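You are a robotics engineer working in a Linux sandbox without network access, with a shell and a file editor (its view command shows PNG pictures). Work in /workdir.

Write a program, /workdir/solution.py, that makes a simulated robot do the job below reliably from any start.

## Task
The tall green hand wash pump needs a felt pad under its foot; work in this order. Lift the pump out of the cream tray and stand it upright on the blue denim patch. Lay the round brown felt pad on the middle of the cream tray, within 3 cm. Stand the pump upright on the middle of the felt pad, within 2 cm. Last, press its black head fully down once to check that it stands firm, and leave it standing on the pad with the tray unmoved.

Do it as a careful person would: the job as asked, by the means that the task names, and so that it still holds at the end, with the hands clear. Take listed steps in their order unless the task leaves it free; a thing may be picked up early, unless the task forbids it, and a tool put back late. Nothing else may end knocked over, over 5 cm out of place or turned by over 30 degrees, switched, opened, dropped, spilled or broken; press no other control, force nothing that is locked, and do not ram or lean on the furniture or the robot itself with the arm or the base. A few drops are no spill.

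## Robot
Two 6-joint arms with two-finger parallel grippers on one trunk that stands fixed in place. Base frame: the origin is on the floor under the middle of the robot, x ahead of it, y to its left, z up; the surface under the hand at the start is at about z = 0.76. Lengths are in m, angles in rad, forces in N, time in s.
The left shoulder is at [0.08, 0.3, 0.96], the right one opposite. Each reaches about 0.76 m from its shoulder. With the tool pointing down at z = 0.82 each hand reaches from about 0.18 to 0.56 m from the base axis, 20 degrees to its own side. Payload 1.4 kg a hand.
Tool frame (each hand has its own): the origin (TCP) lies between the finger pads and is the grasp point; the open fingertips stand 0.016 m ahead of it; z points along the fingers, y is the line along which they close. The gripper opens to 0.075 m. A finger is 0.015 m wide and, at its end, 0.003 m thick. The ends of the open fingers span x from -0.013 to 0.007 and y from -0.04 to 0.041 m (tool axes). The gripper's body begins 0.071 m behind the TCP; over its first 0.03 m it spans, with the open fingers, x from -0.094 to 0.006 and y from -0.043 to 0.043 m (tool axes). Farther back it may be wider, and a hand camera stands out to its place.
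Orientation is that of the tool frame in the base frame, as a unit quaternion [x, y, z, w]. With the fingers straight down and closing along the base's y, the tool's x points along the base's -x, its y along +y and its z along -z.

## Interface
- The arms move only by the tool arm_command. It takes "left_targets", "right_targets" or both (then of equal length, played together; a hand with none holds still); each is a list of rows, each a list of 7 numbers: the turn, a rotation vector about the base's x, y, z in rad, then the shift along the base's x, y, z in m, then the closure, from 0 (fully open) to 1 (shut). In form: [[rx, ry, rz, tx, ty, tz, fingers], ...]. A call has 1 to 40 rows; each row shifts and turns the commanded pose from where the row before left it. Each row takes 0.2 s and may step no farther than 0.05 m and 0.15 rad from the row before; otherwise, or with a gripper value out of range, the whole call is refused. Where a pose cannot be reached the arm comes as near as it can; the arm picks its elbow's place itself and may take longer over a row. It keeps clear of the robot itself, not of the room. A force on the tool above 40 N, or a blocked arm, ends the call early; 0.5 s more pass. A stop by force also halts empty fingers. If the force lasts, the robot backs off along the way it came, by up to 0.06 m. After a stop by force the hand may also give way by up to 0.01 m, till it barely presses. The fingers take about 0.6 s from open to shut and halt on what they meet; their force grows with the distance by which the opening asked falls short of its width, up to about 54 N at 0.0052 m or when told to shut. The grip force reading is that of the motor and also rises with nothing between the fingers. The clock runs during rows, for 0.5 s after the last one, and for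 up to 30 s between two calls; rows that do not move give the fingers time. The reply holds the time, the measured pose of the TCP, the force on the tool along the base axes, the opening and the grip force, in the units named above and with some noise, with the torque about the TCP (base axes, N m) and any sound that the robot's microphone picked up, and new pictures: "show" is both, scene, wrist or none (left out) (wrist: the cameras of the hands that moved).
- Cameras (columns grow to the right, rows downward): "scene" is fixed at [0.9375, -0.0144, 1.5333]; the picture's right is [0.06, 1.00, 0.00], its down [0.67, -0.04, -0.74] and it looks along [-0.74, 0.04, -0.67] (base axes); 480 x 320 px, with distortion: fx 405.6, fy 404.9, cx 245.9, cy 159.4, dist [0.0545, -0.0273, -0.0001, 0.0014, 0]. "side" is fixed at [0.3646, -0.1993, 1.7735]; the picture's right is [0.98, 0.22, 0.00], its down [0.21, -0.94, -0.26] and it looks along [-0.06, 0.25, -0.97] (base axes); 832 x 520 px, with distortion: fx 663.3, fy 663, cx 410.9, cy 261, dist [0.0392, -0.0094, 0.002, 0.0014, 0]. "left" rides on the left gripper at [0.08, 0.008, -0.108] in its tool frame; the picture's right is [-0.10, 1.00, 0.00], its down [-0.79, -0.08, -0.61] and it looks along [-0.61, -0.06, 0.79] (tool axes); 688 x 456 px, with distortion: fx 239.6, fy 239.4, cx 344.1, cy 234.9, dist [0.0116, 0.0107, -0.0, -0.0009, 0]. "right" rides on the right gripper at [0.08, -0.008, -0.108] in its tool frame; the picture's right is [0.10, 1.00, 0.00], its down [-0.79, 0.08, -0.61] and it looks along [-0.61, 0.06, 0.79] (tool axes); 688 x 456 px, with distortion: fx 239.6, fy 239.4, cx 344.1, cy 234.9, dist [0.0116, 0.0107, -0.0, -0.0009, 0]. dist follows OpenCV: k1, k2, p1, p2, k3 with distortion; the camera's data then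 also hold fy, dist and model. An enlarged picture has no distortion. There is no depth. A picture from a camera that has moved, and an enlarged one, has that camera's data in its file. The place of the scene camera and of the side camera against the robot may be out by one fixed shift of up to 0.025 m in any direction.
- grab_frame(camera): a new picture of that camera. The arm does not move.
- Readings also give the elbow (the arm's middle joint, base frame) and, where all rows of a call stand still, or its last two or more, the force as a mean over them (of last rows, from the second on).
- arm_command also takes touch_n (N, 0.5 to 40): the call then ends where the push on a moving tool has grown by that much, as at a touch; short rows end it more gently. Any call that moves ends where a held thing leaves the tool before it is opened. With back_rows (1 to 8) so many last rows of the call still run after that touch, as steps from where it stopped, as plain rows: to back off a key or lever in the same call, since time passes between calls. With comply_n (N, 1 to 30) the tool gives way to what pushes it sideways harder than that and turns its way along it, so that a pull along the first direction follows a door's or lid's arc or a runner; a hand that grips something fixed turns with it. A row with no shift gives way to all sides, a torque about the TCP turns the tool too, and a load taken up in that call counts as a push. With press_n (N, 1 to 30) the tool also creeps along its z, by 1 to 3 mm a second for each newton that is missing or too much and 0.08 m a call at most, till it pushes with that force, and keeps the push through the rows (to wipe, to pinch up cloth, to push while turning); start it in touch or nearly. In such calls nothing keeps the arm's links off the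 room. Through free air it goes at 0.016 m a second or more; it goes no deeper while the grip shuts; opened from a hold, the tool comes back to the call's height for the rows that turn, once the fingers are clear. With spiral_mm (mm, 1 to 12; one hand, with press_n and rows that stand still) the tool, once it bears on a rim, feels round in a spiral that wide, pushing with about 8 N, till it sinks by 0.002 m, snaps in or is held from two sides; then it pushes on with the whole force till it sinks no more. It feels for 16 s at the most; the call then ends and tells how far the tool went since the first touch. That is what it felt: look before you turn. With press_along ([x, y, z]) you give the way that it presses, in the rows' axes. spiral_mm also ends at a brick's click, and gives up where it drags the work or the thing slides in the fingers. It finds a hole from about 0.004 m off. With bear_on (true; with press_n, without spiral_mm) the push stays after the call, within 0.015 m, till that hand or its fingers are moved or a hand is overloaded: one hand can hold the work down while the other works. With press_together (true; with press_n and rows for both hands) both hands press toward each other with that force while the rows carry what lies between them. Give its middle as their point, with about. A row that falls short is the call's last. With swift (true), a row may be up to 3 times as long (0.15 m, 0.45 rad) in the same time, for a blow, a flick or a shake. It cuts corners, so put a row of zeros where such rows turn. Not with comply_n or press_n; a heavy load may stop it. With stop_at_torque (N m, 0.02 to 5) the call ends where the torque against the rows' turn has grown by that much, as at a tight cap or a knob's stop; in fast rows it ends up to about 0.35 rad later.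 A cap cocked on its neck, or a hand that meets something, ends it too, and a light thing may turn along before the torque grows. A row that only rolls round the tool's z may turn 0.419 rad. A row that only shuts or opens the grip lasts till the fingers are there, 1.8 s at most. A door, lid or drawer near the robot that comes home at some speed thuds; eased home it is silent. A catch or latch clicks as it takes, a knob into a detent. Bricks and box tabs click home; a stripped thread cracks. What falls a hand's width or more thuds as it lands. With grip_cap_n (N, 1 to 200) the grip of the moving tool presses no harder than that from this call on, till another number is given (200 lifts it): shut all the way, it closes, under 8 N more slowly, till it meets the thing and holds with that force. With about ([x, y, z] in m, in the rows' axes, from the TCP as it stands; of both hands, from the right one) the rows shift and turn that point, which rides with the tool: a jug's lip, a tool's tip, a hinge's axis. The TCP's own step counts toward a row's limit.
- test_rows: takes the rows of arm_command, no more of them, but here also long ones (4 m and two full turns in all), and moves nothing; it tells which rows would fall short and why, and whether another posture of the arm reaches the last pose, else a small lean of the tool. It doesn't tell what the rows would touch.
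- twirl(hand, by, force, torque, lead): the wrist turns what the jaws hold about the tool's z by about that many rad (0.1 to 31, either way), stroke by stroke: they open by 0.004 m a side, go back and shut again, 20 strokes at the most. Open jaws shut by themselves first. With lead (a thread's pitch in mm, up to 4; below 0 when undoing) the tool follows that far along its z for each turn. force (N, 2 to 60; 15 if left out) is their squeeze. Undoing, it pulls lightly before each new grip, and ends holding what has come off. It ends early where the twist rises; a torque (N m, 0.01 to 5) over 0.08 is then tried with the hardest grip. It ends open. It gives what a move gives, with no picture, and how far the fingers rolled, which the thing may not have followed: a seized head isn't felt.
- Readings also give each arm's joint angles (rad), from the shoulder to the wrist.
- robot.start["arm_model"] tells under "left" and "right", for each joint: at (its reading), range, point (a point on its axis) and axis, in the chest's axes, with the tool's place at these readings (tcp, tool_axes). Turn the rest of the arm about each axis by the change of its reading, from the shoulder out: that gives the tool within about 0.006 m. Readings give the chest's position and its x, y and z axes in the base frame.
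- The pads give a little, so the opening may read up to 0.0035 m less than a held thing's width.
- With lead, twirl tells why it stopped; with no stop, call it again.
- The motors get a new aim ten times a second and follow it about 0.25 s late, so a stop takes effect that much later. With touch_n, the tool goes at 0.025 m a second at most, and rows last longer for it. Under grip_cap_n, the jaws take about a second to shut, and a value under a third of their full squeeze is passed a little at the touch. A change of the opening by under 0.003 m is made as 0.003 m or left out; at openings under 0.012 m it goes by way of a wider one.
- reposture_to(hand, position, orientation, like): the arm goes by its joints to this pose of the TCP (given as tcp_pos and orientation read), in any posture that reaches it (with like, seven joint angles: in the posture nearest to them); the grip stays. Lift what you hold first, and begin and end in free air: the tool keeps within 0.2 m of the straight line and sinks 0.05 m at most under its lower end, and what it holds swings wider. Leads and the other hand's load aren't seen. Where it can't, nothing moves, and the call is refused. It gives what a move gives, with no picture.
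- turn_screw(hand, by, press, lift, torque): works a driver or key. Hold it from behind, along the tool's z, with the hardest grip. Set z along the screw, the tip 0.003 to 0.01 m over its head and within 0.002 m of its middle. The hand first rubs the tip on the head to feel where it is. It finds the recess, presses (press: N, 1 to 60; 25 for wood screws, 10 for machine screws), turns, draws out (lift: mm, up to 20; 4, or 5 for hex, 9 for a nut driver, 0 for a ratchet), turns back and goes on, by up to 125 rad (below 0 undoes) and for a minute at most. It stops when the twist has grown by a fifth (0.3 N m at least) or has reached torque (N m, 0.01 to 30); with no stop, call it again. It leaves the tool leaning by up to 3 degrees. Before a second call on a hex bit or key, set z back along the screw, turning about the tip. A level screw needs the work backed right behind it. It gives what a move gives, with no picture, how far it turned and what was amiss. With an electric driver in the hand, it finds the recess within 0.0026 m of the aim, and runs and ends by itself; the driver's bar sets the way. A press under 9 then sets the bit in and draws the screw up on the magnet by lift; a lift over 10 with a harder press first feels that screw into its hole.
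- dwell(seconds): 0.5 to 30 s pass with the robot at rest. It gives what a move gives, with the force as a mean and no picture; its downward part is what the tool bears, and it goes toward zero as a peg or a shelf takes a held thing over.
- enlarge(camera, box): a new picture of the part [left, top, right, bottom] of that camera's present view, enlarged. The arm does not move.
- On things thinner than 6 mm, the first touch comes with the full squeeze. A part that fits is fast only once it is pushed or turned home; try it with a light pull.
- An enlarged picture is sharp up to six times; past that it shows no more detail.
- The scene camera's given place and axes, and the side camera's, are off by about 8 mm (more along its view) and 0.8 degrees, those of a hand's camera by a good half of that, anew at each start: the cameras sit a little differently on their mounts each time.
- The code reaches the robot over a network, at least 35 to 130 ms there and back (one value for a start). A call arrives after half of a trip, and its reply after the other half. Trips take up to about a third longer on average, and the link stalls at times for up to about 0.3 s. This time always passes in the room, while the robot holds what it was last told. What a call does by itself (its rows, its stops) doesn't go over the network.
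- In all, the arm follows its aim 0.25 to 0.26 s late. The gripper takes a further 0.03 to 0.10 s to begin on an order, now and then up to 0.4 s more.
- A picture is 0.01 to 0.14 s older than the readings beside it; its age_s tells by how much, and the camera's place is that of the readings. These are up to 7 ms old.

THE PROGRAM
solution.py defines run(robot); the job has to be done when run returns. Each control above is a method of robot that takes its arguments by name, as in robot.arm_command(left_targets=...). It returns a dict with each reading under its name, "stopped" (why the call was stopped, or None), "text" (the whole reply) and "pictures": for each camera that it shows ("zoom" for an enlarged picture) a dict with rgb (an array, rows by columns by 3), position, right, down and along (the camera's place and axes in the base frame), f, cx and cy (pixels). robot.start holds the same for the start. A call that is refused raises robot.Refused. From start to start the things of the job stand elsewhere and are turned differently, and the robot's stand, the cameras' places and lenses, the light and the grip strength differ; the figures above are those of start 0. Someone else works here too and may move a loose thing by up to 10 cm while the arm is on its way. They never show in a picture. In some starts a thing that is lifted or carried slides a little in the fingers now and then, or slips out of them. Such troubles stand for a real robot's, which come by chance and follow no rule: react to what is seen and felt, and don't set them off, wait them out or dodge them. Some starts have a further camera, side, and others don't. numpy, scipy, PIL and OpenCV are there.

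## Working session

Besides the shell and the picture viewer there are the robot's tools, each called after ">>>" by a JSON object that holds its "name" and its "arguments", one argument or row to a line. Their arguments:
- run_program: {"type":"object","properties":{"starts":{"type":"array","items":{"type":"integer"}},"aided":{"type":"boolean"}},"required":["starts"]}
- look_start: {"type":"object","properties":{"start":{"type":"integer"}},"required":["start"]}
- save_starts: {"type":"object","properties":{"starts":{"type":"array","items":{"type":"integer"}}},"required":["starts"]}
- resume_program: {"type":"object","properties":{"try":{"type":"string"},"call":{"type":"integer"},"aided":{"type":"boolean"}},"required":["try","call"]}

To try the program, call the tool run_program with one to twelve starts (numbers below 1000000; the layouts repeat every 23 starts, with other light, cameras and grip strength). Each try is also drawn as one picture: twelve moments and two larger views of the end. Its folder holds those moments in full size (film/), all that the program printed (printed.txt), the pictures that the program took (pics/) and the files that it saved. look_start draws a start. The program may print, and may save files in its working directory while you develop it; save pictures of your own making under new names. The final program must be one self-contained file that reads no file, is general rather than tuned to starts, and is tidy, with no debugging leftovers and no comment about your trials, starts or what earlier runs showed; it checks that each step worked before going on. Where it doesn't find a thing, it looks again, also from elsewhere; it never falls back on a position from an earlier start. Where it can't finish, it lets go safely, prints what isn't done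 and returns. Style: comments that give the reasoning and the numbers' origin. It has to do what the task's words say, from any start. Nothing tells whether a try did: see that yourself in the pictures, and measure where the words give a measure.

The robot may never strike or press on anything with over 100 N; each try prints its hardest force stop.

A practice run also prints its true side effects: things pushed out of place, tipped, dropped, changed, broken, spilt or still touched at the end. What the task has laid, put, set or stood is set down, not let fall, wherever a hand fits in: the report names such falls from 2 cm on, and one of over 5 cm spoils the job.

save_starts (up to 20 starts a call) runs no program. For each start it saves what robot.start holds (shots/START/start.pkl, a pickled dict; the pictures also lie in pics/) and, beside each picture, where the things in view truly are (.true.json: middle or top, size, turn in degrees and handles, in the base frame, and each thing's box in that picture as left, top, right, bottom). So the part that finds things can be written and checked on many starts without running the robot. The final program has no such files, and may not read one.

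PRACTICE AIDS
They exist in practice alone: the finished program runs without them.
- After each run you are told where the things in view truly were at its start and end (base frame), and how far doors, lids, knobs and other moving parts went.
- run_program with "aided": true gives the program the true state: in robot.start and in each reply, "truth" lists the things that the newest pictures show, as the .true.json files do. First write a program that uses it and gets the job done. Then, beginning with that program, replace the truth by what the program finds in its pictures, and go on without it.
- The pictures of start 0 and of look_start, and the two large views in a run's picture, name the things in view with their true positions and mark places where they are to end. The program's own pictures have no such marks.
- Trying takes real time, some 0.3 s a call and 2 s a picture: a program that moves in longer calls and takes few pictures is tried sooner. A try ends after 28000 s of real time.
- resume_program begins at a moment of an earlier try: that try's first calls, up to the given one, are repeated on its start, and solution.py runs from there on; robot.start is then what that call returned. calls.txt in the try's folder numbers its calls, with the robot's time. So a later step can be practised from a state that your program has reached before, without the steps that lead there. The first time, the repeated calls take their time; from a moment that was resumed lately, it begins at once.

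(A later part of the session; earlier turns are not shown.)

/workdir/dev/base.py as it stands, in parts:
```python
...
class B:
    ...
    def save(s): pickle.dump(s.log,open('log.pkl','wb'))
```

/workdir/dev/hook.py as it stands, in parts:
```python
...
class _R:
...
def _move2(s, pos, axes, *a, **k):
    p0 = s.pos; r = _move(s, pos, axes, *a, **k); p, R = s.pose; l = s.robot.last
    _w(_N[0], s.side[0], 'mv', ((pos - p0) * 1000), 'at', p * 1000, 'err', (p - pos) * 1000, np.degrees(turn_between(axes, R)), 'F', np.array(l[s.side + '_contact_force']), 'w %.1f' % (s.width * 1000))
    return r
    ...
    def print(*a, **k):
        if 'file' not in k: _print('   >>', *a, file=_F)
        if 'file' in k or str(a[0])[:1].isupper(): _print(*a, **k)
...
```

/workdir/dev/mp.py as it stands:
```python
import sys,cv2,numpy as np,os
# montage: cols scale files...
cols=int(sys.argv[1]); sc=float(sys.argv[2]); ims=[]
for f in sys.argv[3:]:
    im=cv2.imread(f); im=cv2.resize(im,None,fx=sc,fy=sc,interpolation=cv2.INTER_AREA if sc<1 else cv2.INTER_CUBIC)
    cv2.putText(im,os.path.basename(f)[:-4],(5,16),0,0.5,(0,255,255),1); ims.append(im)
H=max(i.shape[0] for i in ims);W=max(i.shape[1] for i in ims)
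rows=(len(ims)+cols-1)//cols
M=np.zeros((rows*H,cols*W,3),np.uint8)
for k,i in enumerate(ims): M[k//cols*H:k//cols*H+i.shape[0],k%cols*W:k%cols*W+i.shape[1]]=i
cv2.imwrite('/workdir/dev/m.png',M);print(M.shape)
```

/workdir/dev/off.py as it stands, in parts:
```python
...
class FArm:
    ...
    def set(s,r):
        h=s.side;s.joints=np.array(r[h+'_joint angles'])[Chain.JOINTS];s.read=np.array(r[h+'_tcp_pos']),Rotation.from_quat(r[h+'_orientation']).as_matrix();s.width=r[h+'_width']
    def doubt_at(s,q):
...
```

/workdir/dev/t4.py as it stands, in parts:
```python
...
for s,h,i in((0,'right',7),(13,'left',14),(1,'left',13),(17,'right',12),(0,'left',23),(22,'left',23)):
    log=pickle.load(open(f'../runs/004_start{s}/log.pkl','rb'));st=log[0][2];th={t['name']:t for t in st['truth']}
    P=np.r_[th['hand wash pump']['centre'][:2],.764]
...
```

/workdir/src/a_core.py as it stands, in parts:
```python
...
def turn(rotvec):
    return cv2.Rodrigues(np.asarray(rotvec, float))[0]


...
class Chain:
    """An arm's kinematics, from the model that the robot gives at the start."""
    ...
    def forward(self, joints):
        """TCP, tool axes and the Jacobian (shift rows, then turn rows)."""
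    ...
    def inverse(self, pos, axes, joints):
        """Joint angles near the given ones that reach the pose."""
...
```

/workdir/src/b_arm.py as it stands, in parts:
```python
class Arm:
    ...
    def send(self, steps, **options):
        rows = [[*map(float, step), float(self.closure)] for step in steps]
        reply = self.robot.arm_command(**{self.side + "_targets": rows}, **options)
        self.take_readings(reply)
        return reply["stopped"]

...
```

View /workdir/runs/005_start0/film.png

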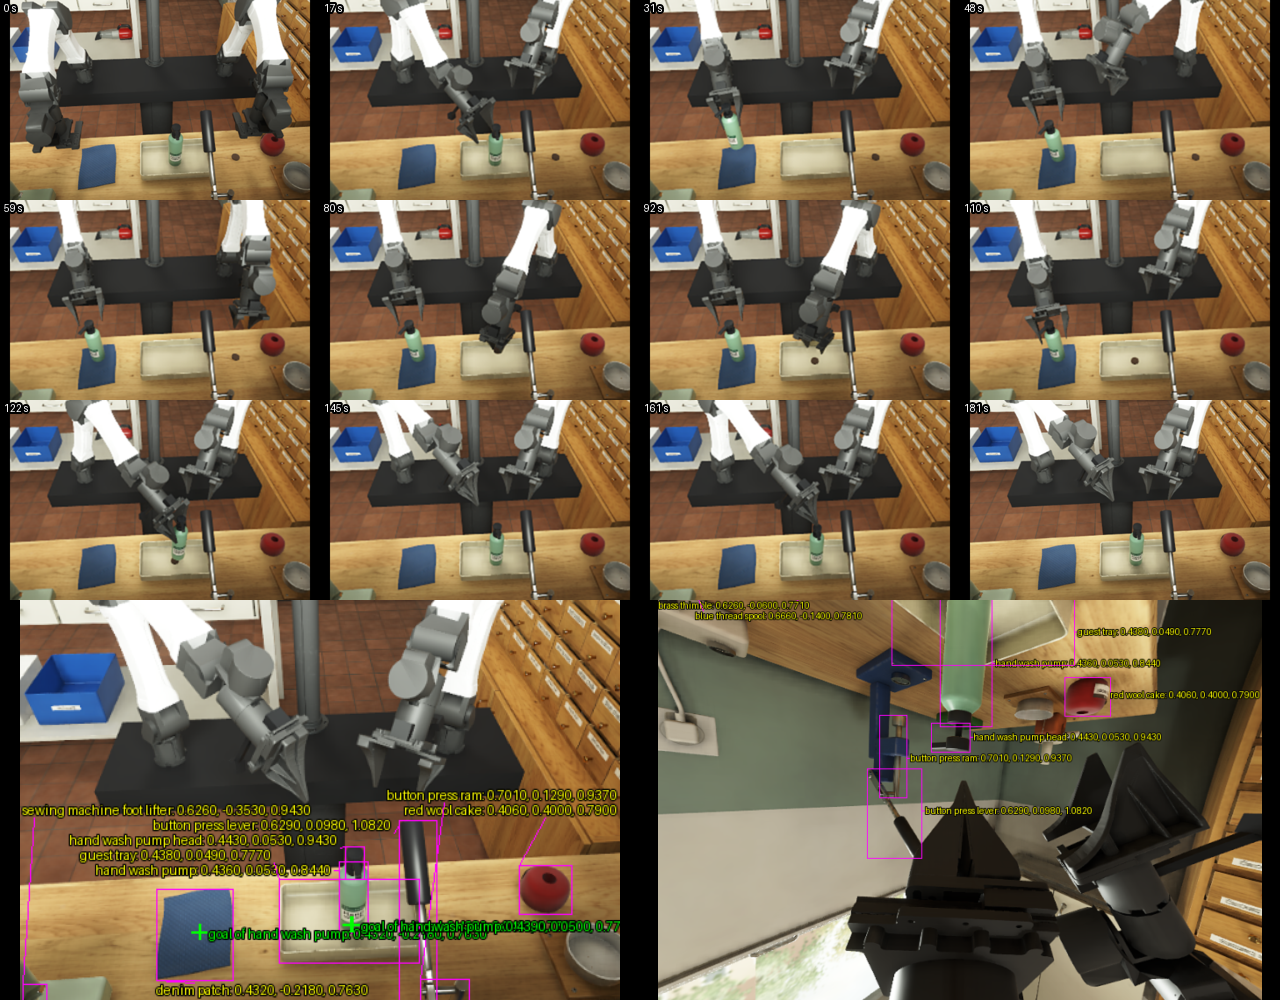

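```bash
cd /workdir && cat dev/off.py | head -40; cat > dev/stiff.py <<'E'
import pickle,sys,numpy as np
exec(open('src/a_core.py').read())
np.set_printoptions(precision=3,suppress=True,linewidth=200)
D=pickle.load(open(sys.argv[1]+'/log.pkl','rb'));S=D['start']
for side in ('left','right'):
    ch=Chain(S,side)
    pos=np.array(S[side+'_tcp_pos']);R=Rotation.from_quat(S[side+'_orientation']).as_matrix()
    rows=[];seg=0
    for n,(name,k,r) in enumerate(D['log'],1):
        if name!='arm_command' or side+'_targets' not in k: continue
        for row in k[side+'_targets']:
            pos=pos+row[3:6];R=turn(row[:3])@R
        q=np.array(r[side+'_joint angles'])[Chain.JOINTS]
        p=np.array(r[side+'_tcp_pos']);Rm=Rotation.from_quat(r[side+'_orientation']).as_matrix()
        m,mR,J=ch.forward(q)
        qc=ch.inverse(pos+m-p,R@Rm.T@mR,q)
        W=np.r_[r[side+'_contact_force'],r[side+'_torque']]
        rows.append(np.r_[n,qc-q,-J.T@W])
        if 'short' in r['text'] or 'reach' in r['text']: print(side,n,r['text'][:300].replace('\n',' '))
    A=np.array(rows);np.save('dev/st_'+side,A)
    sel=A[:,0]>=85 if side=='right' else A[:,0]>0
    for j in range(6):
        x,y=A[sel,1+j],A[sel,7+j];k,b=np.polyfit(x,y,1);print(side,j,'K %.1f'%k,'1/K inv %.1f'%(1/np.polyfit(y,x,1)[0]),'b %.2f'%b,'res %.2f'%np.std(y-k*x-b),'range',x.min().round(3),x.max().round(3))
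A=np.load('dev/st_right.npy')
print(A[A[:,0]>=114])
E
python3 dev/stiff.py runs/005_start0 | cut -c1-260
```

```text
"""offline helpers"""
import pickle,sys,glob,os
G={}
for f in ('a_core','c_vision'): exec(compile(open(f'/workdir/src/{f}.py').read(),f,'exec'),globals())
np.set_printoptions(precision=2,suppress=True,linewidth=200)
class FArm:
    def __init__(s,start,side):
        s.side=side;s.chain=Chain(start,side);s.offset=np.zeros(6);s.mount_error=np.zeros(3)
        s.doubt=np.diag(np.radians([1,1,1,3,3,3])**2);s.at=None;s.set(start)
    def set(s,r):
        h=s.side;s.joints=np.array(r[h+'_joint angles'])[Chain.JOINTS];s.read=np.array(r[h+'_tcp_pos']),Rotation.from_quat(r[h+'_orientation']).as_matrix();s.width=r[h+'_width']
    def doubt_at(s,q):
        d=0 if s.at is None else np.abs(q-s.at).max()
        return s.doubt+np.eye(6)*(0.001**2+(0.01*min(d,1))**2)
def draw(view,things,sc=2,box=None):
    im=np.clip(view.rgb-12,0,255).astype(np.uint8)[...,::-1].copy()
    im[view.free<.5,0]=np.maximum(im[view.free<.5,0],90)
    im=cv2.resize(im,None,fx=sc,fy=sc,interpolation=cv2.INTER_CUBIC)
    T=lambda a:tuple(np.clip((a+.5)*sc-.5,-99,9999).round().astype(int).tolist())
    for t in things:
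        if not hasattr(t,'dbg'): continue
        px,ed,w,miss,sh,_=t.dbg
        for a,b,ww,m,s in zip(px,ed,w,miss,sh):
            if not s: continue
            cv2.circle(im,T(a),1,(255,0,0) if ww>0 and abs(m)<1.2 else (0,0,255),-1)
            if ww>0 and abs(m)>=1.2: cv2.circle(im,T(b),1,(0,255,255),-1)
    if box: im=im[box[1]*sc:box[3]*sc,box[0]*sc:box[2]*sc]
    return im
def montage(ims,cols,name='/workdir/dev/m.png'):
    H=max(i.shape[0] for i in ims);W=max(i.shape[1] for i in ims);rows=(len(ims)+cols-1)//cols
    M=np.zeros((rows*H,cols*W,3),np.uint8)
    for k,i in enumerate(ims): M[k//cols*H:k//cols*H+i.shape[0],k%cols*W:k%cols*W+i.shape[1]]=i
    cv2.imwrite(name,M)
left 0 K 41.1 1/K inv 184.1 b 0.03 res 0.21 range -0.004 0.006
left 1 K 57.5 1/K inv 96.2 b -0.14 res 0.74 range -0.017 0.037
left 2 K 94.3 1/K inv 180.3 b -0.41 res 0.71 range -0.01 0.014
left 3 K -1.5 1/K inv -826.9 b -0.31 res 0.58 range -0.052 0.009
left 4 K 7.7 1/K inv 75.1 b -0.08 res 0.09 range -0.007 0.012
left 5 K 8.0 1/K inv 20.2 b 0.02 res 0.04 range -0.006 0.01
right 35 time: 48.2 left_tcp_pos: [0.2561, -0.0314, 0.97] left_orientation: [0.463, 0.835, -0.161, 0.252] left_contact_force: [-1.2, 3.1, -1.3] left_torque: [-0.04, -0.03, 0.03] left_width: 0.075 left_grip_force: 0.1 left_joint angles: [1.021, 0.052, 0.0, 1.88
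right 36 time: 49.0 left_tcp_pos: [0.2561, -0.0314, 0.97] left_orientation: [0.463, 0.835, -0.161, 0.252] left_contact_force: [-0.7, 3.1, -1.5] left_torque: [-0.03, -0.04, 0.05] left_width: 0.075 left_grip_force: 0.0 left_joint angles: [1.021, 0.052, 0.0, 1.88
right 37 time: 49.7 left_tcp_pos: [0.2561, -0.0314, 0.97] left_orientation: [0.463, 0.835, -0.161, 0.252] left_contact_force: [-1.9, 3.4, -1.5] left_torque: [-0.04, -0.02, 0.06] left_width: 0.075 left_grip_force: 0.1 left_joint angles: [1.021, 0.052, 0.0, 1.88
right 38 time: 50.5 left_tcp_pos: [0.2561, -0.0315, 0.9701] left_orientation: [0.463, 0.835, -0.161, 0.252] left_contact_force: [-1.8, 3.1, -1.4] left_torque: [-0.01, -0.04, 0.02] left_width: 0.075 left_grip_force: 0.1 left_joint angles: [1.021, 0.052, 0.0, 1.
right 39 time: 51.2 left_tcp_pos: [0.2561, -0.0315, 0.9701] left_orientation: [0.463, 0.835, -0.161, 0.252] left_contact_force: [-0.8, 3.0, -1.9] left_torque: [0.0, -0.02, 0.01] left_width: 0.075 left_grip_force: 0.0 left_joint angles: [1.021, 0.052, 0.0, 1.88
right 40 time: 52.0 left_tcp_pos: [0.2561, -0.0315, 0.9701] left_orientation: [0.463, 0.835, -0.161, 0.252] left_contact_force: [-1.4, 2.8, -0.1] left_torque: [-0.06, 0.01, 0.03] left_width: 0.075 left_grip_force: 0.1 left_joint angles: [1.021, 0.052, 0.0, 1.8
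right 41 time: 52.8 left_tcp_pos: [0.2561, -0.0316, 0.9701] left_orientation: [0.463, 0.835, -0.161, 0.252] left_contact_force: [-0.4, 2.7, -1.1] left_torque: [0.0, -0.04, 0.02] left_width: 0.075 left_grip_force: 0.0 left_joint angles: [1.021, 0.054, 0.0, 1.88
right 42 time: 53.5 left_tcp_pos: [0.2561, -0.0316, 0.9701] left_orientation: [0.463, 0.835, -0.161, 0.252] left_contact_force: [-1.4, 2.6, -1.1] left_torque: [-0.01, 0.0, 0.04] left_width: 0.075 left_grip_force: 0.1 left_joint angles: [1.021, 0.054, 0.0, 1.88
right 77 time: 96.5 left_tcp_pos: [0.2951, 0.1414, 0.9546] left_orientation: [0.256, 0.917, -0.096, 0.289] left_contact_force: [3.0, -1.2, 0.7] left_torque: [-0.04, -0.04, -0.04] left_width: 0.075 left_grip_force: 0.1 left_joint angles: [0.583, -0.347, 0.0, 2.
right 78 time: 97.2 left_tcp_pos: [0.2951, 0.1414, 0.9546] left_orientation: [0.256, 0.917, -0.096, 0.289] left_contact_force: [2.7, 0.1, 1.2] left_torque: [-0.03, 0.0, -0.03] left_width: 0.075 left_grip_force: 0.0 left_joint angles: [0.583, -0.347, 0.0, 2.288
right 79 time: 98.0 left_tcp_pos: [0.2951, 0.1414, 0.9546] left_orientation: [0.256, 0.917, -0.096, 0.289] left_contact_force: [3.5, -1.6, 0.9] left_torque: [-0.02, -0.09, 0.01] left_width: 0.075 left_grip_force: 0.1 left_joint angles: [0.583, -0.347, 0.0, 2.2
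right 80 time: 98.8 left_tcp_pos: [0.295, 0.1414, 0.9545] left_orientation: [0.256, 0.917, -0.096, 0.289] left_contact_force: [2.5, -1.3, 0.6] left_torque: [-0.03, -0.04, 0.03] left_width: 0.075 left_grip_force: 0.1 left_joint angles: [0.583, -0.347, 0.0, 2.28
right 81 time: 99.5 left_tcp_pos: [0.295, 0.1414, 0.9545] left_orientation: [0.256, 0.917, -0.096, 0.289] left_contact_force: [1.7, -2.0, 0.7] left_torque: [-0.03, -0.02, 0.01] left_width: 0.075 left_grip_force: 0.0 left_joint angles: [0.583, -0.347, 0.0, 2.28
right 82 time: 100.3 left_tcp_pos: [0.295, 0.1415, 0.9545] left_orientation: [0.256, 0.917, -0.096, 0.289] left_contact_force: [2.7, -1.1, 0.2] left_torque: [0.02, -0.03, -0.02] left_width: 0.075 left_grip_force: 0.0 left_joint angles: [0.583, -0.347, 0.0, 2.2
right 83 time: 101.0 left_tcp_pos: [0.2949, 0.1415, 0.9544] left_orientation: [0.256, 0.917, -0.096, 0.289] left_contact_force: [3.1, -0.7, 0.5] left_torque: [-0.04, -0.05, 0.0] left_width: 0.075 left_grip_force: 0.1 left_joint angles: [0.583, -0.347, 0.0, 2.2
right 84 time: 101.8 left_tcp_pos: [0.2949, 0.1415, 0.9544] left_orientation: [0.256, 0.917, -0.096, 0.289] left_contact_force: [2.7, -1.5, 0.5] left_torque: [-0.04, -0.04, 0.02] left_width: 0.075 left_grip_force: 0.1 left_joint angles: [0.583, -0.347, 0.0, 2.
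right 0 K -0.0 1/K inv -6.0 b 0.14 res 0.38 range -0.102 2.106
right 1 K 0.6 1/K inv 22.4 b 0.29 res 1.32 range -0.833 0.874
right 2 K 1.5 1/K inv 7.1 b 3.10 res 1.19 range -2.966 -1.493
right 3 K -1.0 1/K inv -4.3 b 2.94 res 0.55 range 2.551 3.675
right 4 K 0.1 1/K inv 2.3 b -0.07 res 0.13 range -0.051 0.942
right 5 K -0.0 1/K inv -0.7 b 0.02 res 0.05 range -0.24 2.152
[[114.      1.952   0.484  -2.243   3.284   0.847   1.956   0.101  -0.62    0.68    0.207  -0.059  -0.016]
 [115.      2.1     0.736  -2.296   3.178   0.782   2.124   0.255  -0.673   0.706   0.365  -0.158   0.086]
 [117.      2.106   0.741  -2.299   3.162   0.788   2.128  -0.362  -0.818  -0.298  -0.133   0.106  -0.023]
 [118.      2.045   0.823  -2.197   3.005   0.859   2.096   0.16   -0.939  -1.315  -0.607  -0.049   0.036]
 [119.      2.043   0.84   -2.214   2.96    0.844   2.067  -0.016  -0.195   0.442   0.342  -0.013  -0.036]
 [121.      1.83    0.381  -1.717   2.703   0.89    1.775   0.157  -0.393  -1.256  -0.719  -0.025   0.028]
 [123.      1.838   0.33   -1.637   2.694   0.884   1.782   0.191   0.968   0.769   0.281  -0.052  -0.009]
 [125.      1.841   0.311  -1.614   2.693   0.879   1.784   0.713   0.946   1.034   0.471  -0.222   0.019]
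 [126.      1.841   0.306  -1.605   2.678   0.874   1.784   0.067   0.84    0.142  -0.056  -0.01    0.001]
 [128.      1.841   0.297  -1.591   2.68    0.872   1.784  -0.031   0.764   0.832   0.352   0.029  -0.059]
 [129.      1.842   0.293  -1.588   2.663   0.858   1.764  -0.066   1.776   1.914   0.877   0.036   0.005]
 [131.      1.841   0.29   -1.578   2.661   0.832   1.779   0.072   1.485   0.992   0.399   0.008  -0.011]
 [132.      1.842   0.286  -1.571   2.648   0.816   1.772  -0.265   1.136   0.329   0.062   0.105  -0.065]
 [134.      1.838   0.286  -1.571   2.633   0.804   1.754  -0.108   1.243   0.215   0.007   0.096  -0.025]
 [135.      1.85    0.277  -1.555   2.622   0.803   1.762  -0.678   1.639   1.363   0.611   0.216  -0.066]
 [137.      1.843   0.277  -1.549   2.616   0.784   1.76    0.797   2.291   1.57    0.667  -0.203   0.117]
 [138.      1.853   0.26   -1.514   2.614   0.767   1.772  -0.518   2.547   2.241   1.023   0.2    -0.038]
 [140.      1.846   0.272  -1.527   2.598   0.748   1.756   0.338   2.732   2.512   1.16   -0.056   0.027]
 [141.      1.855   0.259  -1.512   2.588   0.745   1.752  -0.088   3.278   3.164   1.469   0.029  -0.031]
 [143.      1.847   0.267  -1.521   2.568   0.734   1.736   0.584   2.322   1.35    0.534  -0.167   0.008]
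 [144.      1.854   0.249  -1.493   2.56    0.721   1.757  -0.43    2.535   1.494   0.58    0.122   0.007]
 [146.      1.847   0.254  -1.494   2.551   0.71    1.741   0.404   3.536   2.698   1.173  -0.102   0.037]
 [147.      1.849   0.541  -2.076   2.844   0.685   1.742  -0.114   3.202   2.057   0.888   0.083  -0.028]
 [149.      1.852   0.283  -1.546   2.558   0.703   1.75    0.038   2.093   1.767   0.808  -0.017   0.04 ]
 [150.      1.85    0.295  -1.568   2.558   0.723   1.738  -0.371   1.833   2.075   1.021   0.103  -0.035]
 [151.      1.852   0.301  -1.578   2.587   0.746   1.764   0.755   1.442   1.627   0.799  -0.255   0.095]
 [152.      1.851   0.308  -1.59    2.597   0.76    1.764   0.246   1.596   2.233   1.162  -0.084   0.03 ]
 [153.      1.848   0.312  -1.601   2.616   0.776   1.763   0.419   0.908   1.797   0.937  -0.103   0.002]
 [154.      1.845   0.316  -1.619   2.623   0.801   1.754  -0.255   0.825   0.682   0.331   0.1    -0.021]
 [155.      1.846   0.318  -1.628   2.631   0.817   1.765   0.307   0.007  -0.577  -0.29   -0.137   0.058]
 [156.      1.843   0.324  -1.638   2.641   0.834   1.765   0.58    0.388   0.998   0.577  -0.223   0.087]
 [157.      1.845   0.323  -1.638   2.662   0.854   1.775   0.537   0.655   1.137   0.584  -0.173   0.035]
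 [158.      1.841   0.323  -1.642   2.684   0.85    1.79    0.385  -0.134  -0.019   0.016  -0.157   0.085]
 [159.      1.844   0.328  -1.658   2.689   0.884   1.776   0.217  -0.215   0.116   0.074  -0.061   0.011]
 [160.      1.843   0.33   -1.661   2.702   0.892   1.795   0.314  -0.851  -0.337  -0.088  -0.118   0.008]
 [161.      1.839   0.335  -1.671   2.718   0.897   1.798  -0.409  -0.701  -0.487  -0.182   0.116  -0.042]
 [162.      1.845   0.345  -1.684   2.718   0.909   1.788  -0.199  -1.141  -1.097  -0.479   0.048  -0.008]
 [163.      1.838   0.374  -1.71    2.723   0.903   1.794   0.284  -0.961  -0.529  -0.158  -0.109   0.013]
 [164.      2.084   0.874  -2.122   2.911   0.809   2.152  -0.057   0.363   1.252   0.756   0.012   0.026]]
```

```bash
cd /workdir && cat > dev/stiff.py <<'E'
import pickle,sys,numpy as np
exec(open('src/a_core.py').read())
np.set_printoptions(precision=3,suppress=True,linewidth=200)
D=pickle.load(open(sys.argv[1]+'/log.pkl','rb'));S=D['start']
print(D['log'][34][2]['text'][-700:]); print({k:v for k,v in D['log'][34][2].items() if k not in('text','truth') and not k.startswith('left')})
side='right'
ch=Chain(S,side)
def seg(a,b):
    r=D['log'][a-1][2]
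    pos=np.array(r[side+'_tcp_pos']);R=Rotation.from_quat(r[side+'_orientation']).as_matrix()
    rows=[]
    for n,(name,k,r) in enumerate(D['log'],1):
        if n<=a or n>b or name!='arm_command' or side+'_targets' not in k: continue
        for row in k[side+'_targets']:
            pos=pos+row[3:6];R=turn(row[:3])@R
        q=np.array(r[side+'_joint angles'])[Chain.JOINTS]
        p=np.array(r[side+'_tcp_pos']);Rm=Rotation.from_quat(r[side+'_orientation']).as_matrix()
        m,mR,J=ch.forward(q)
        qc=ch.inverse(pos+m-p,R@Rm.T@mR,q)
        W=np.r_[r[side+'_contact_force'],r[side+'_torque']]
        rows.append(np.r_[n,qc-q,-J.T@W,W[:3],J[2]])
    return np.array(rows)
A=seg(123,163)
print(A)
for j in range(6):
    x,y=A[:,1+j],A[:,7+j];k,b=np.polyfit(x,y,1);print(side,j,'K %.1f'%k,'1/K inv %.1f'%(1/np.polyfit(y,x,1)[0]),'b %.2f'%b,'res %.2f'%np.std(y-k*x-b),'range',x.min().round(3),x.max().round(3))
print(seg(94,113)[:,:16])
E
python3 dev/stiff.py runs/005_start0 | cut -c1-700
```

```text
es: [1.021, 0.052, 0.0, 1.881, 0.6, 1.541, 0.019]
left_elbow: [0.0781, 0.271, 1.2241]
right_tcp_pos: [0.3198, -0.2348, 0.8906]
right_orientation: [-0.077, 0.844, 0.093, 0.522]
right_contact_force: [2.4, 2.7, 0.0]
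right_torque: [0.0, -0.07, -0.05]
right_width: 0.075
right_grip_force: 0.0
right_joint angles: [0.197, -0.668, 0.0, 3.03, -0.335, 1.508, 0.056]
right_elbow: [-0.0811, -0.3279, 1.1669]
right hand out of reach, approached as far as the arm can: row 2 (row 2: the arm would meet the robot's body; short by 0.009 m and 0.0 rad)
right joints allow a turn about the tool's z of: [0.0, -0.698]
chest position: [-0.0, 0.0001, 0.96]
chest axes: [[1.0, 0.0, 0.0], [0.0, 1.0, 0.0], [0.0, 0.0, 1.0]]
{'stopped': None, 'time': 48.2, 'right_tcp_pos': [0.3198, -0.2348, 0.8906], 'right_orientation': [-0.077, 0.844, 0.093, 0.522], 'right_contact_force': [2.4, 2.7, 0.0], 'right_torque': [0.0, -0.07, -0.05], 'right_width': 0.075, 'right_grip_force': 0.0, 'right_joint angles': [0.197, -0.668, 0.0, 3.03, -0.335, 1.508, 0.056], 'right_elbow': [-0.0811, -0.3279, 1.1669], 'right hand out of reach, approached as far as the arm can': "row 2 (row 2: the arm would meet the robot's body; short by 0.009 m and 0.0 rad)", "right joints allow a turn about the tool's z of": [0.0, -0.698], 'chest position': [-0.0, 0.0001, 0.96], 'chest axes': [[1.0, 0.0, 0.0], [0.0, 1.0, 0.0], [0.0, 0.0, 1.0]]}
[[125.      0.     -0.003  -0.002   0.009  -0.001  -0.001   0.713   0.946   1.034   0.471  -0.222   0.019   1.5    -0.5     2.1     0.     -0.481  -0.43   -0.196  -0.004   0.003]
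 [126.      0.002  -0.001   0.003   0.004   0.002   0.003   0.067   0.84    0.142  -0.056  -0.01    0.001  -1.6    -1.7     1.8     0.     -0.481  -0.428  -0.195  -0.005   0.003]
 [128.      0.001   0.001   0.005   0.01   -0.002   0.007  -0.031   0.764   0.832   0.352   0.029  -0.059   0.4     0.5     1.8     0.     -0.482  -0.429  -0.197  -0.004   0.003]
 [129.     -0.      0.005   0.002   0.037  -0.006   0.003  -0.066   1.776   1.914   0.877   0.036   0.005   0.9     1.      3.9     0.     -0.482  -0.429  -0.197  -0.005   0.003]
 [131.     -0.001   0.009  -0.      0.049   0.001   0.011   0.072   1.485   0.992   0.399   0.008  -0.011  -0.8    -1.      3.1     0.     -0.482  -0.429  -0.197  -0.004   0.003]
 [132.      0.001   0.013  -0.001   0.058   0.002   0.009  -0.265   1.136   0.329   0.062   0.105  -0.065  -2.3    -1.4     2.3     0.     -0.482  -0.428  -0.196  -0.004   0.003]
 [134.     -0.001   0.015   0.005   0.061  -0.003   0.     -0.108   1.243   0.215   0.007   0.096  -0.025  -2.6    -2.3     2.4     0.     -0.483  -0.427  -0.196  -0.004   0.003]
 [135.     -0.004   0.015   0.01    0.067  -0.004   0.005  -0.678   1.639   1.363   0.611   0.216  -0.066  -1.2     0.8     3.4     0.     -0.483  -0.427  -0.196  -0.005   0.003]
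 [137.     -0.001   0.015   0.015   0.075   0.004   0.008   0.797   2.291   1.57    0.667  -0.203   0.117  -0.1    -2.5     4.7     0.     -0.483  -0.427  -0.196  -0.005   0.003]
 [138.     -0.004   0.017   0.019   0.08    0.005  -0.     -0.518   2.547   2.241   1.023   0.2    -0.038  -0.7     0.7     5.3     0.     -0.483  -0.427  -0.197  -0.004   0.003]
 [140.     -0.002   0.02    0.02    0.09   -0.002   0.      0.338   2.732   2.512   1.16   -0.056   0.027   0.8    -0.3     5.7     0.     -0.483  -0.427  -0.196  -0.004   0.003]
 [141.     -0.006   0.024   0.018   0.101  -0.011  -0.002  -0.088   3.278   3.164   1.469   0.029  -0.031   0.6     0.9     6.9     0.     -0.483  -0.427  -0.197  -0.004   0.003]
 [143.     -0.002   0.028   0.018   0.109  -0.009   0.002   0.584   2.322   1.35    0.534  -0.167   0.008  -1.2    -2.7     4.8     0.     -0.482  -0.426  -0.196  -0.004   0.003]
 [144.     -0.006   0.029   0.022   0.115   0.      0.011  -0.43    2.535   1.494   0.58    0.122   0.007  -2.7    -1.3     5.3     0.     -0.483  -0.426  -0.196  -0.005   0.003]
 [146.     -0.      0.031   0.024   0.127   0.002   0.01    0.404   3.536   2.698   1.173  -0.102   0.037  -0.6    -1.7     7.4     0.     -0.484  -0.426  -0.197  -0.005   0.003]
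 [147.      0.001   0.034   0.026   0.137   0.005   0.005  -0.114   3.202   2.057   0.888   0.083  -0.028  -2.3    -1.9     6.5     0.     -0.483  -0.425  -0.196  -0.004   0.003]
 [149.     -0.      0.012   0.014   0.133  -0.001   0.008   0.038   2.093   1.767   0.808  -0.017   0.04   -0.2    -0.3     4.3     0.     -0.479  -0.424  -0.193  -0.005   0.003]
 [150.      0.      0.008   0.014   0.121  -0.003   0.001  -0.371   1.833   2.075   1.021   0.103  -0.035   0.7     1.8     3.8     0.     -0.479  -0.424  -0.192  -0.005   0.003]
 [151.     -0.001   0.004   0.014   0.096   0.002   0.009   0.755   1.442   1.627   0.799  -0.255   0.095   2.     -0.2     3.      0.     -0.478  -0.425  -0.192  -0.005   0.003]
 [152.     -0.001   0.004   0.011   0.085   0.      0.006   0.246   1.596   2.233   1.162  -0.084   0.03    2.6     1.8     3.3     0.     -0.477  -0.425  -0.192  -0.005   0.003]
 [153.     -0.001   0.002   0.003   0.079  -0.001  -0.      0.419   0.908   1.797   0.937  -0.103   0.002   3.4     2.      2.1     0.     -0.478  -0.426  -0.193  -0.004   0.003]
 [154.     -0.002  -0.     -0.003   0.073  -0.009   0.002  -0.255   0.825   0.682   0.331   0.1    -0.021  -0.5     0.2     1.6     0.     -0.478  -0.426  -0.193  -0.005   0.003]
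 [155.     -0.002  -0.003  -0.003   0.058  -0.009   0.01    0.307   0.007  -0.577  -0.29   -0.137   0.058  -1.3    -2.     -0.3     0.     -0.478  -0.427  -0.192  -0.005   0.003]
 [156.     -0.002  -0.007  -0.001   0.04   -0.008   0.007   0.58    0.388   0.998   0.577  -0.223   0.087   2.6     0.9     0.8     0.     -0.478  -0.427  -0.192  -0.005   0.003]
 [157.     -0.     -0.011  -0.003   0.032   0.001   0.004   0.537   0.655   1.137   0.584  -0.173   0.035   2.3     0.7     1.5     0.     -0.479  -0.427  -0.192  -0.005   0.003]
 [158.     -0.001  -0.015  -0.007   0.026  -0.004   0.006   0.385  -0.134  -0.019   0.016  -0.157   0.085   0.8    -0.3    -0.3     0.     -0.479  -0.427  -0.193  -0.004   0.003]
 [159.      0.     -0.019  -0.012   0.023  -0.006   0.001   0.217  -0.215   0.116   0.074  -0.061   0.011   1.2     0.5    -0.3     0.     -0.479  -0.428  -0.193  -0.005   0.003]
 [160.      0.002  -0.023  -0.013   0.014   0.003   0.008   0.314  -0.851  -0.337  -0.088  -0.118   0.008   1.6     0.7    -1.7     0.     -0.479  -0.428  -0.193  -0.005   0.003]
 [161.     -0.     -0.024  -0.019   0.013  -0.005   0.007  -0.409  -0.701  -0.487  -0.182   0.116  -0.042  -0.2     1.     -1.5     0.     -0.479  -0.429  -0.193  -0.004   0.003]
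 [162.     -0.002  -0.022  -0.021   0.019  -0.007   0.001  -0.199  -1.141  -1.097  -0.479   0.048  -0.008  -0.5     0.1    -2.5     0.     -0.479  -0.431  -0.194  -0.005   0.003]
 [163.      0.003  -0.023  -0.013   0.013   0.005   0.01    0.284  -0.961  -0.529  -0.158  -0.109   0.013   1.3     0.5    -2.      0.     -0.482  -0.433  -0.195  -0.005   0.003]]
right 0 K 57.8 1/K inv 672.3 b 0.17 res 0.37 range -0.006 0.003
right 1 K 72.1 1/K inv 79.8 b 0.91 res 0.39 range -0.024 0.034
right 2 K 72.7 1/K inv 98.7 b 0.74 res 0.55 range -0.021 0.026
right 3 K 8.5 1/K inv 17.4 b -0.04 res 0.35 range 0.004 0.137
right 4 K -0.6 1/K inv -1448.2 b -0.03 res 0.13 range -0.011 0.005
right 5 K 3.3 1/K inv 39.0 b -0.01 res 0.04 range -0.002 0.011
[[ 96.     -0.003  -0.019  -0.021  -0.037  -0.008  -0.005   0.308  -1.495  -1.808  -0.788  -0.158   0.02    0.6    -0.8    -5.1  ]
 [ 97.     -0.009  -0.014  -0.018  -0.055  -0.009  -0.     -0.27   -1.84   -3.16   -1.503   0.099   0.037  -3.5    -0.1    -5.6  ]
 [ 99.      0.001  -0.005  -0.02   -0.037  -0.008  -0.01   -0.012  -1.461  -2.376  -1.155   0.022  -0.043  -3.5    -3.2    -2.7  ]
 [100.      0.004  -0.007  -0.021  -0.036   0.011  -0.      0.236  -1.173  -1.813  -0.885  -0.022   0.028  -2.1    -2.8    -2.2  ]
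 [102.      0.     -0.007  -0.003  -0.054   0.001  -0.003   0.58    0.31    0.147   0.036  -0.146   0.061   0.6    -1.1     0.8  ]
 [104.     -0.004  -0.022  -0.003  -0.048  -0.009  -0.006  -0.187  -1.521  -0.043  -0.101  -0.02   -0.051   2.9     3.5    -3.6  ]
 [105.     -0.001  -0.025  -0.006  -0.023  -0.008   0.001   0.014  -1.093  -0.049  -0.053  -0.022   0.05    2.3     2.1    -2.7  ]
 [107.     -0.006  -0.004  -0.017  -0.031  -0.005   0.002  -0.505  -1.203  -1.881  -0.856   0.159  -0.017  -3.4    -1.9    -2.1  ]
 [108.     -0.006  -0.001  -0.003  -0.037   0.002  -0.001  -0.645  -0.846  -0.837  -0.39    0.236   0.007  -1.3     0.3    -1.7  ]
 [109.     -0.003   0.002  -0.005  -0.018   0.008  -0.006  -0.691  -0.25   -0.709  -0.362   0.267  -0.094  -2.3    -0.4    -0.1  ]
 [110.      0.002   0.006  -0.006  -0.014   0.009  -0.002   0.493   0.136  -0.666  -0.347  -0.104   0.034  -1.4    -2.8     0.9  ]
 [111.     -0.002   0.01   -0.004  -0.012   0.008  -0.01   -0.196   0.552  -1.113  -0.563   0.14   -0.095  -4.5    -3.8     2.3  ]
 [113.     -0.003   0.011  -0.004  -0.011   0.006  -0.011  -0.266   0.591  -0.392  -0.185   0.186  -0.043  -2.6    -2.      1.8  ]]
```

```bash
cd /workdir/runs/005_start0 && python3 ../../dev/mp.py 3 0.42 v025l.jpg v106l.jpg v112l.jpg v124r.jpg v148r.jpg v165r.jpg v052l.jpg v059l.jpg v065l.jpg
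```

```text
(1149, 1734, 3)
```

View /workdir/dev/m.png

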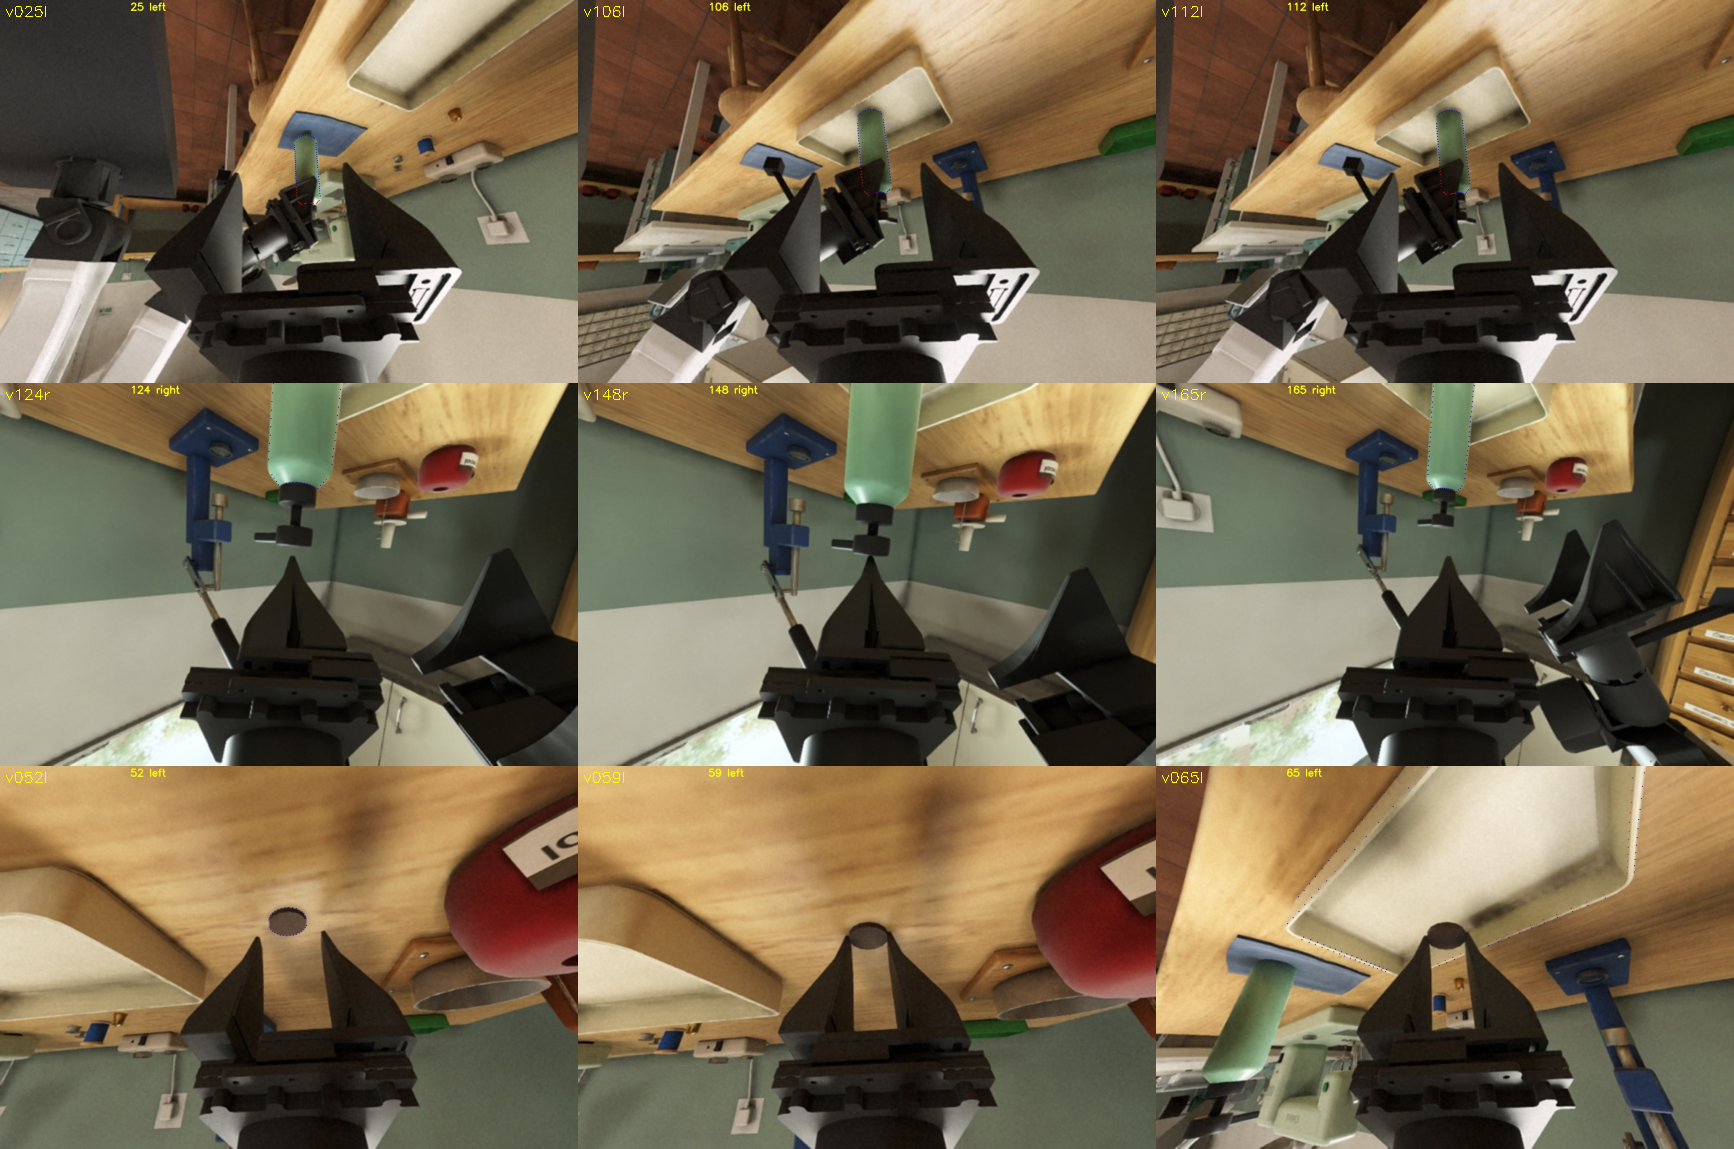

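```bash
cd /workdir && python3 - <<'E'
import pickle
D=pickle.load(open('runs/005_start0/log.pkl','rb'))
for k,t in D['views'][-1]['truth'].items():
    if any(w in k for w in ('pump','pad','tray','denim','wool')): print({a:b for a,b in t.items() if a not in('box','boxes')})
print(D['views'][5].keys(), D['views'][5]['arm'].keys(), D['views'][5]['calls'])
E
cat dev/t1.py; cat runs/005_start0/printed.txt; tail -3 runs/005_start0/calls.txt
```

```text
{'name': 'hand wash pump', 'centre': [0.436, 0.053, 0.844], 'size': [0.047, 0.047, 0.152], 'yaw': 91.0, 'tilt': 0, 'foot_top_z': [0.767, 0.92]}
{'name': 'denim patch', 'centre': [0.432, -0.218, 0.763], 'corners': [[0.348, -0.168, 0.763], [0.362, -0.285, 0.763], [0.519, -0.27, 0.763], [0.505, -0.153, 0.765]], 'top_z': 0.765, 'own_corners': [[0.519, -0.27, 0.763], [0.505, -0.153, 0.765], [0.348, -0.168, 0.763], [0.362, -0.285, 0.763]], 'lies_open': 1.0}
{'name': 'felt pad', 'centre': [0.439, 0.05, 0.766], 'size': [0.028, 0.028, 0.004], 'yaw': 178.0, 'tilt': 0, 'foot_top_z': [0.764, 0.768]}
{'name': 'guest tray', 'centre': [0.438, 0.049, 0.777], 'size': [0.24, 0.14, 0.035], 'yaw': 89.0, 'tilt': 0, 'foot_top_z': [0.76, 0.795]}
{'name': 'hand wash pump head', 'centre': [0.443, 0.053, 0.943], 'handles': [[0.436, 0.053, 0.95]], 'moves': 'slides', 'axis': [0.0, 0.0, -1.0], 'now': -0.0, 'shut_open': [0.0, 0.013]}
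{'name': 'red wool cake', 'centre': [0.406, 0.4, 0.79], 'size': [0.078, 0.078, 0.06], 'yaw': -90.0, 'tilt': 0, 'foot_top_z': [0.76, 0.82]}
{'name': 'wool winder crank', 'centre': [0.479, 0.56, 0.829], 'handles': [[0.47, 0.56, 0.832]], 'moves': 'turns', 'axis': [1.0, 0.0, 0.0], 'pivot': [0.496, 0.56, 0.808], 'now': 0.0, 'shut_open': [0.0, 180.0]}
{'name': 'wool winder spindle', 'centre': [0.536, 0.56, 0.873], 'moves': 'turns', 'axis': [0.0, 0.0, 1.0], 'pivot': [0.536, 0.56, 0.84], 'now': 0.0, 'shut_open': [0.0, 90.0]}
dict_keys(['n', 'side', 'pic', 'arm', 'truth', 'calls']) dict_keys(['side', 'closure', 'play', 'mount_error', 'joints', 'read', 'width', 'offset', 'doubt', 'calibrated_at']) [('locate', 'Pump', {'pos': array([0.43662345, 0.04172048, 0.76429801]), 'axes': array([[ 9.99509674e-01, -3.13098714e-02, -3.22733889e-04],
       [ 3.13097092e-02,  9.99509608e-01, -4.96094778e-04],
       [ 3.38108286e-04,  4.85746826e-04,  9.99999825e-01]]), 'slack': array([0.05  , 0.05  , 0.0005, 0.002 , 0.002 , 0.2   ]), 'support': np.float64(1.0), 'points': np.float64(76.0)}, [array([ 0.31662345, -0.07827952]), array([0.55662345, 0.16172048])], array([ 0.00039521,  0.00873383,  0.00900673,  0.02457634,  0.06172956,
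       -0.04481372]))]
from off import *
import time
ims=[]
for d in sys.argv[1:]:
    log=pickle.load(open(d+'/log.pkl','rb'));st=log[0][2];th={t['name']:t for t in st['truth']}
    P=np.r_[th['hand wash pump']['centre'][:2],.764];pd=np.r_[th['felt pad']['centre'][:2],.76]
    print(d)
    for h,idx in(('right',(5,6,7,12,21)),('left',(13,14,23))):
        a=FArm(st,h);v=View(a,st['pictures'][h]);f=Fingers(v);fit(v,[f],reaches=(16,12,8,5,3,2,2));a.mount_error=-(f.pos-v.tcp)@v.tool
        for i in idx:
            r=log[i][2];a.set(r);v=View(a,r['pictures'][h]);t0=time.time();tcp0,R0=v.tcp,v.tool;ths=[]
            for t in [Pump(P+[.05,.05,0]),Tray(P+[.05,.05,-.004])]+[Pad(pd+[.05,.05,0])]*(h=='left'):
                if locate(v,t,t.pos[:2]-.15,t.pos[:2]+.15,ths): ths.append(t)
            if ths: a.offset,a.doubt,a.at=v.offset,v.doubt,a.joints
            print(i,h[0],'%.2fs'%(time.time()-t0),'dz %5.1f'%((v.tcp-tcp0)[2]*1000),'dtilt',np.degrees(turn_between(R0,v.tool))[:2].round(1),' '.join('%s %.2f/%d %s'%(type(t).__name__,t.support,t.points,((t.pos-(pd if isinstance(t,Pad) else P))[:2]*1000).round()) for t in ths))
            ims.append(draw(v,ths,2,(190,0,500,280)))
montage(ims[:12],3)
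calls 165 pics 43 time 181.0
163 179.2 s arm_command
164 181.0 s arm_command
165 181.0 s grab_frame
```

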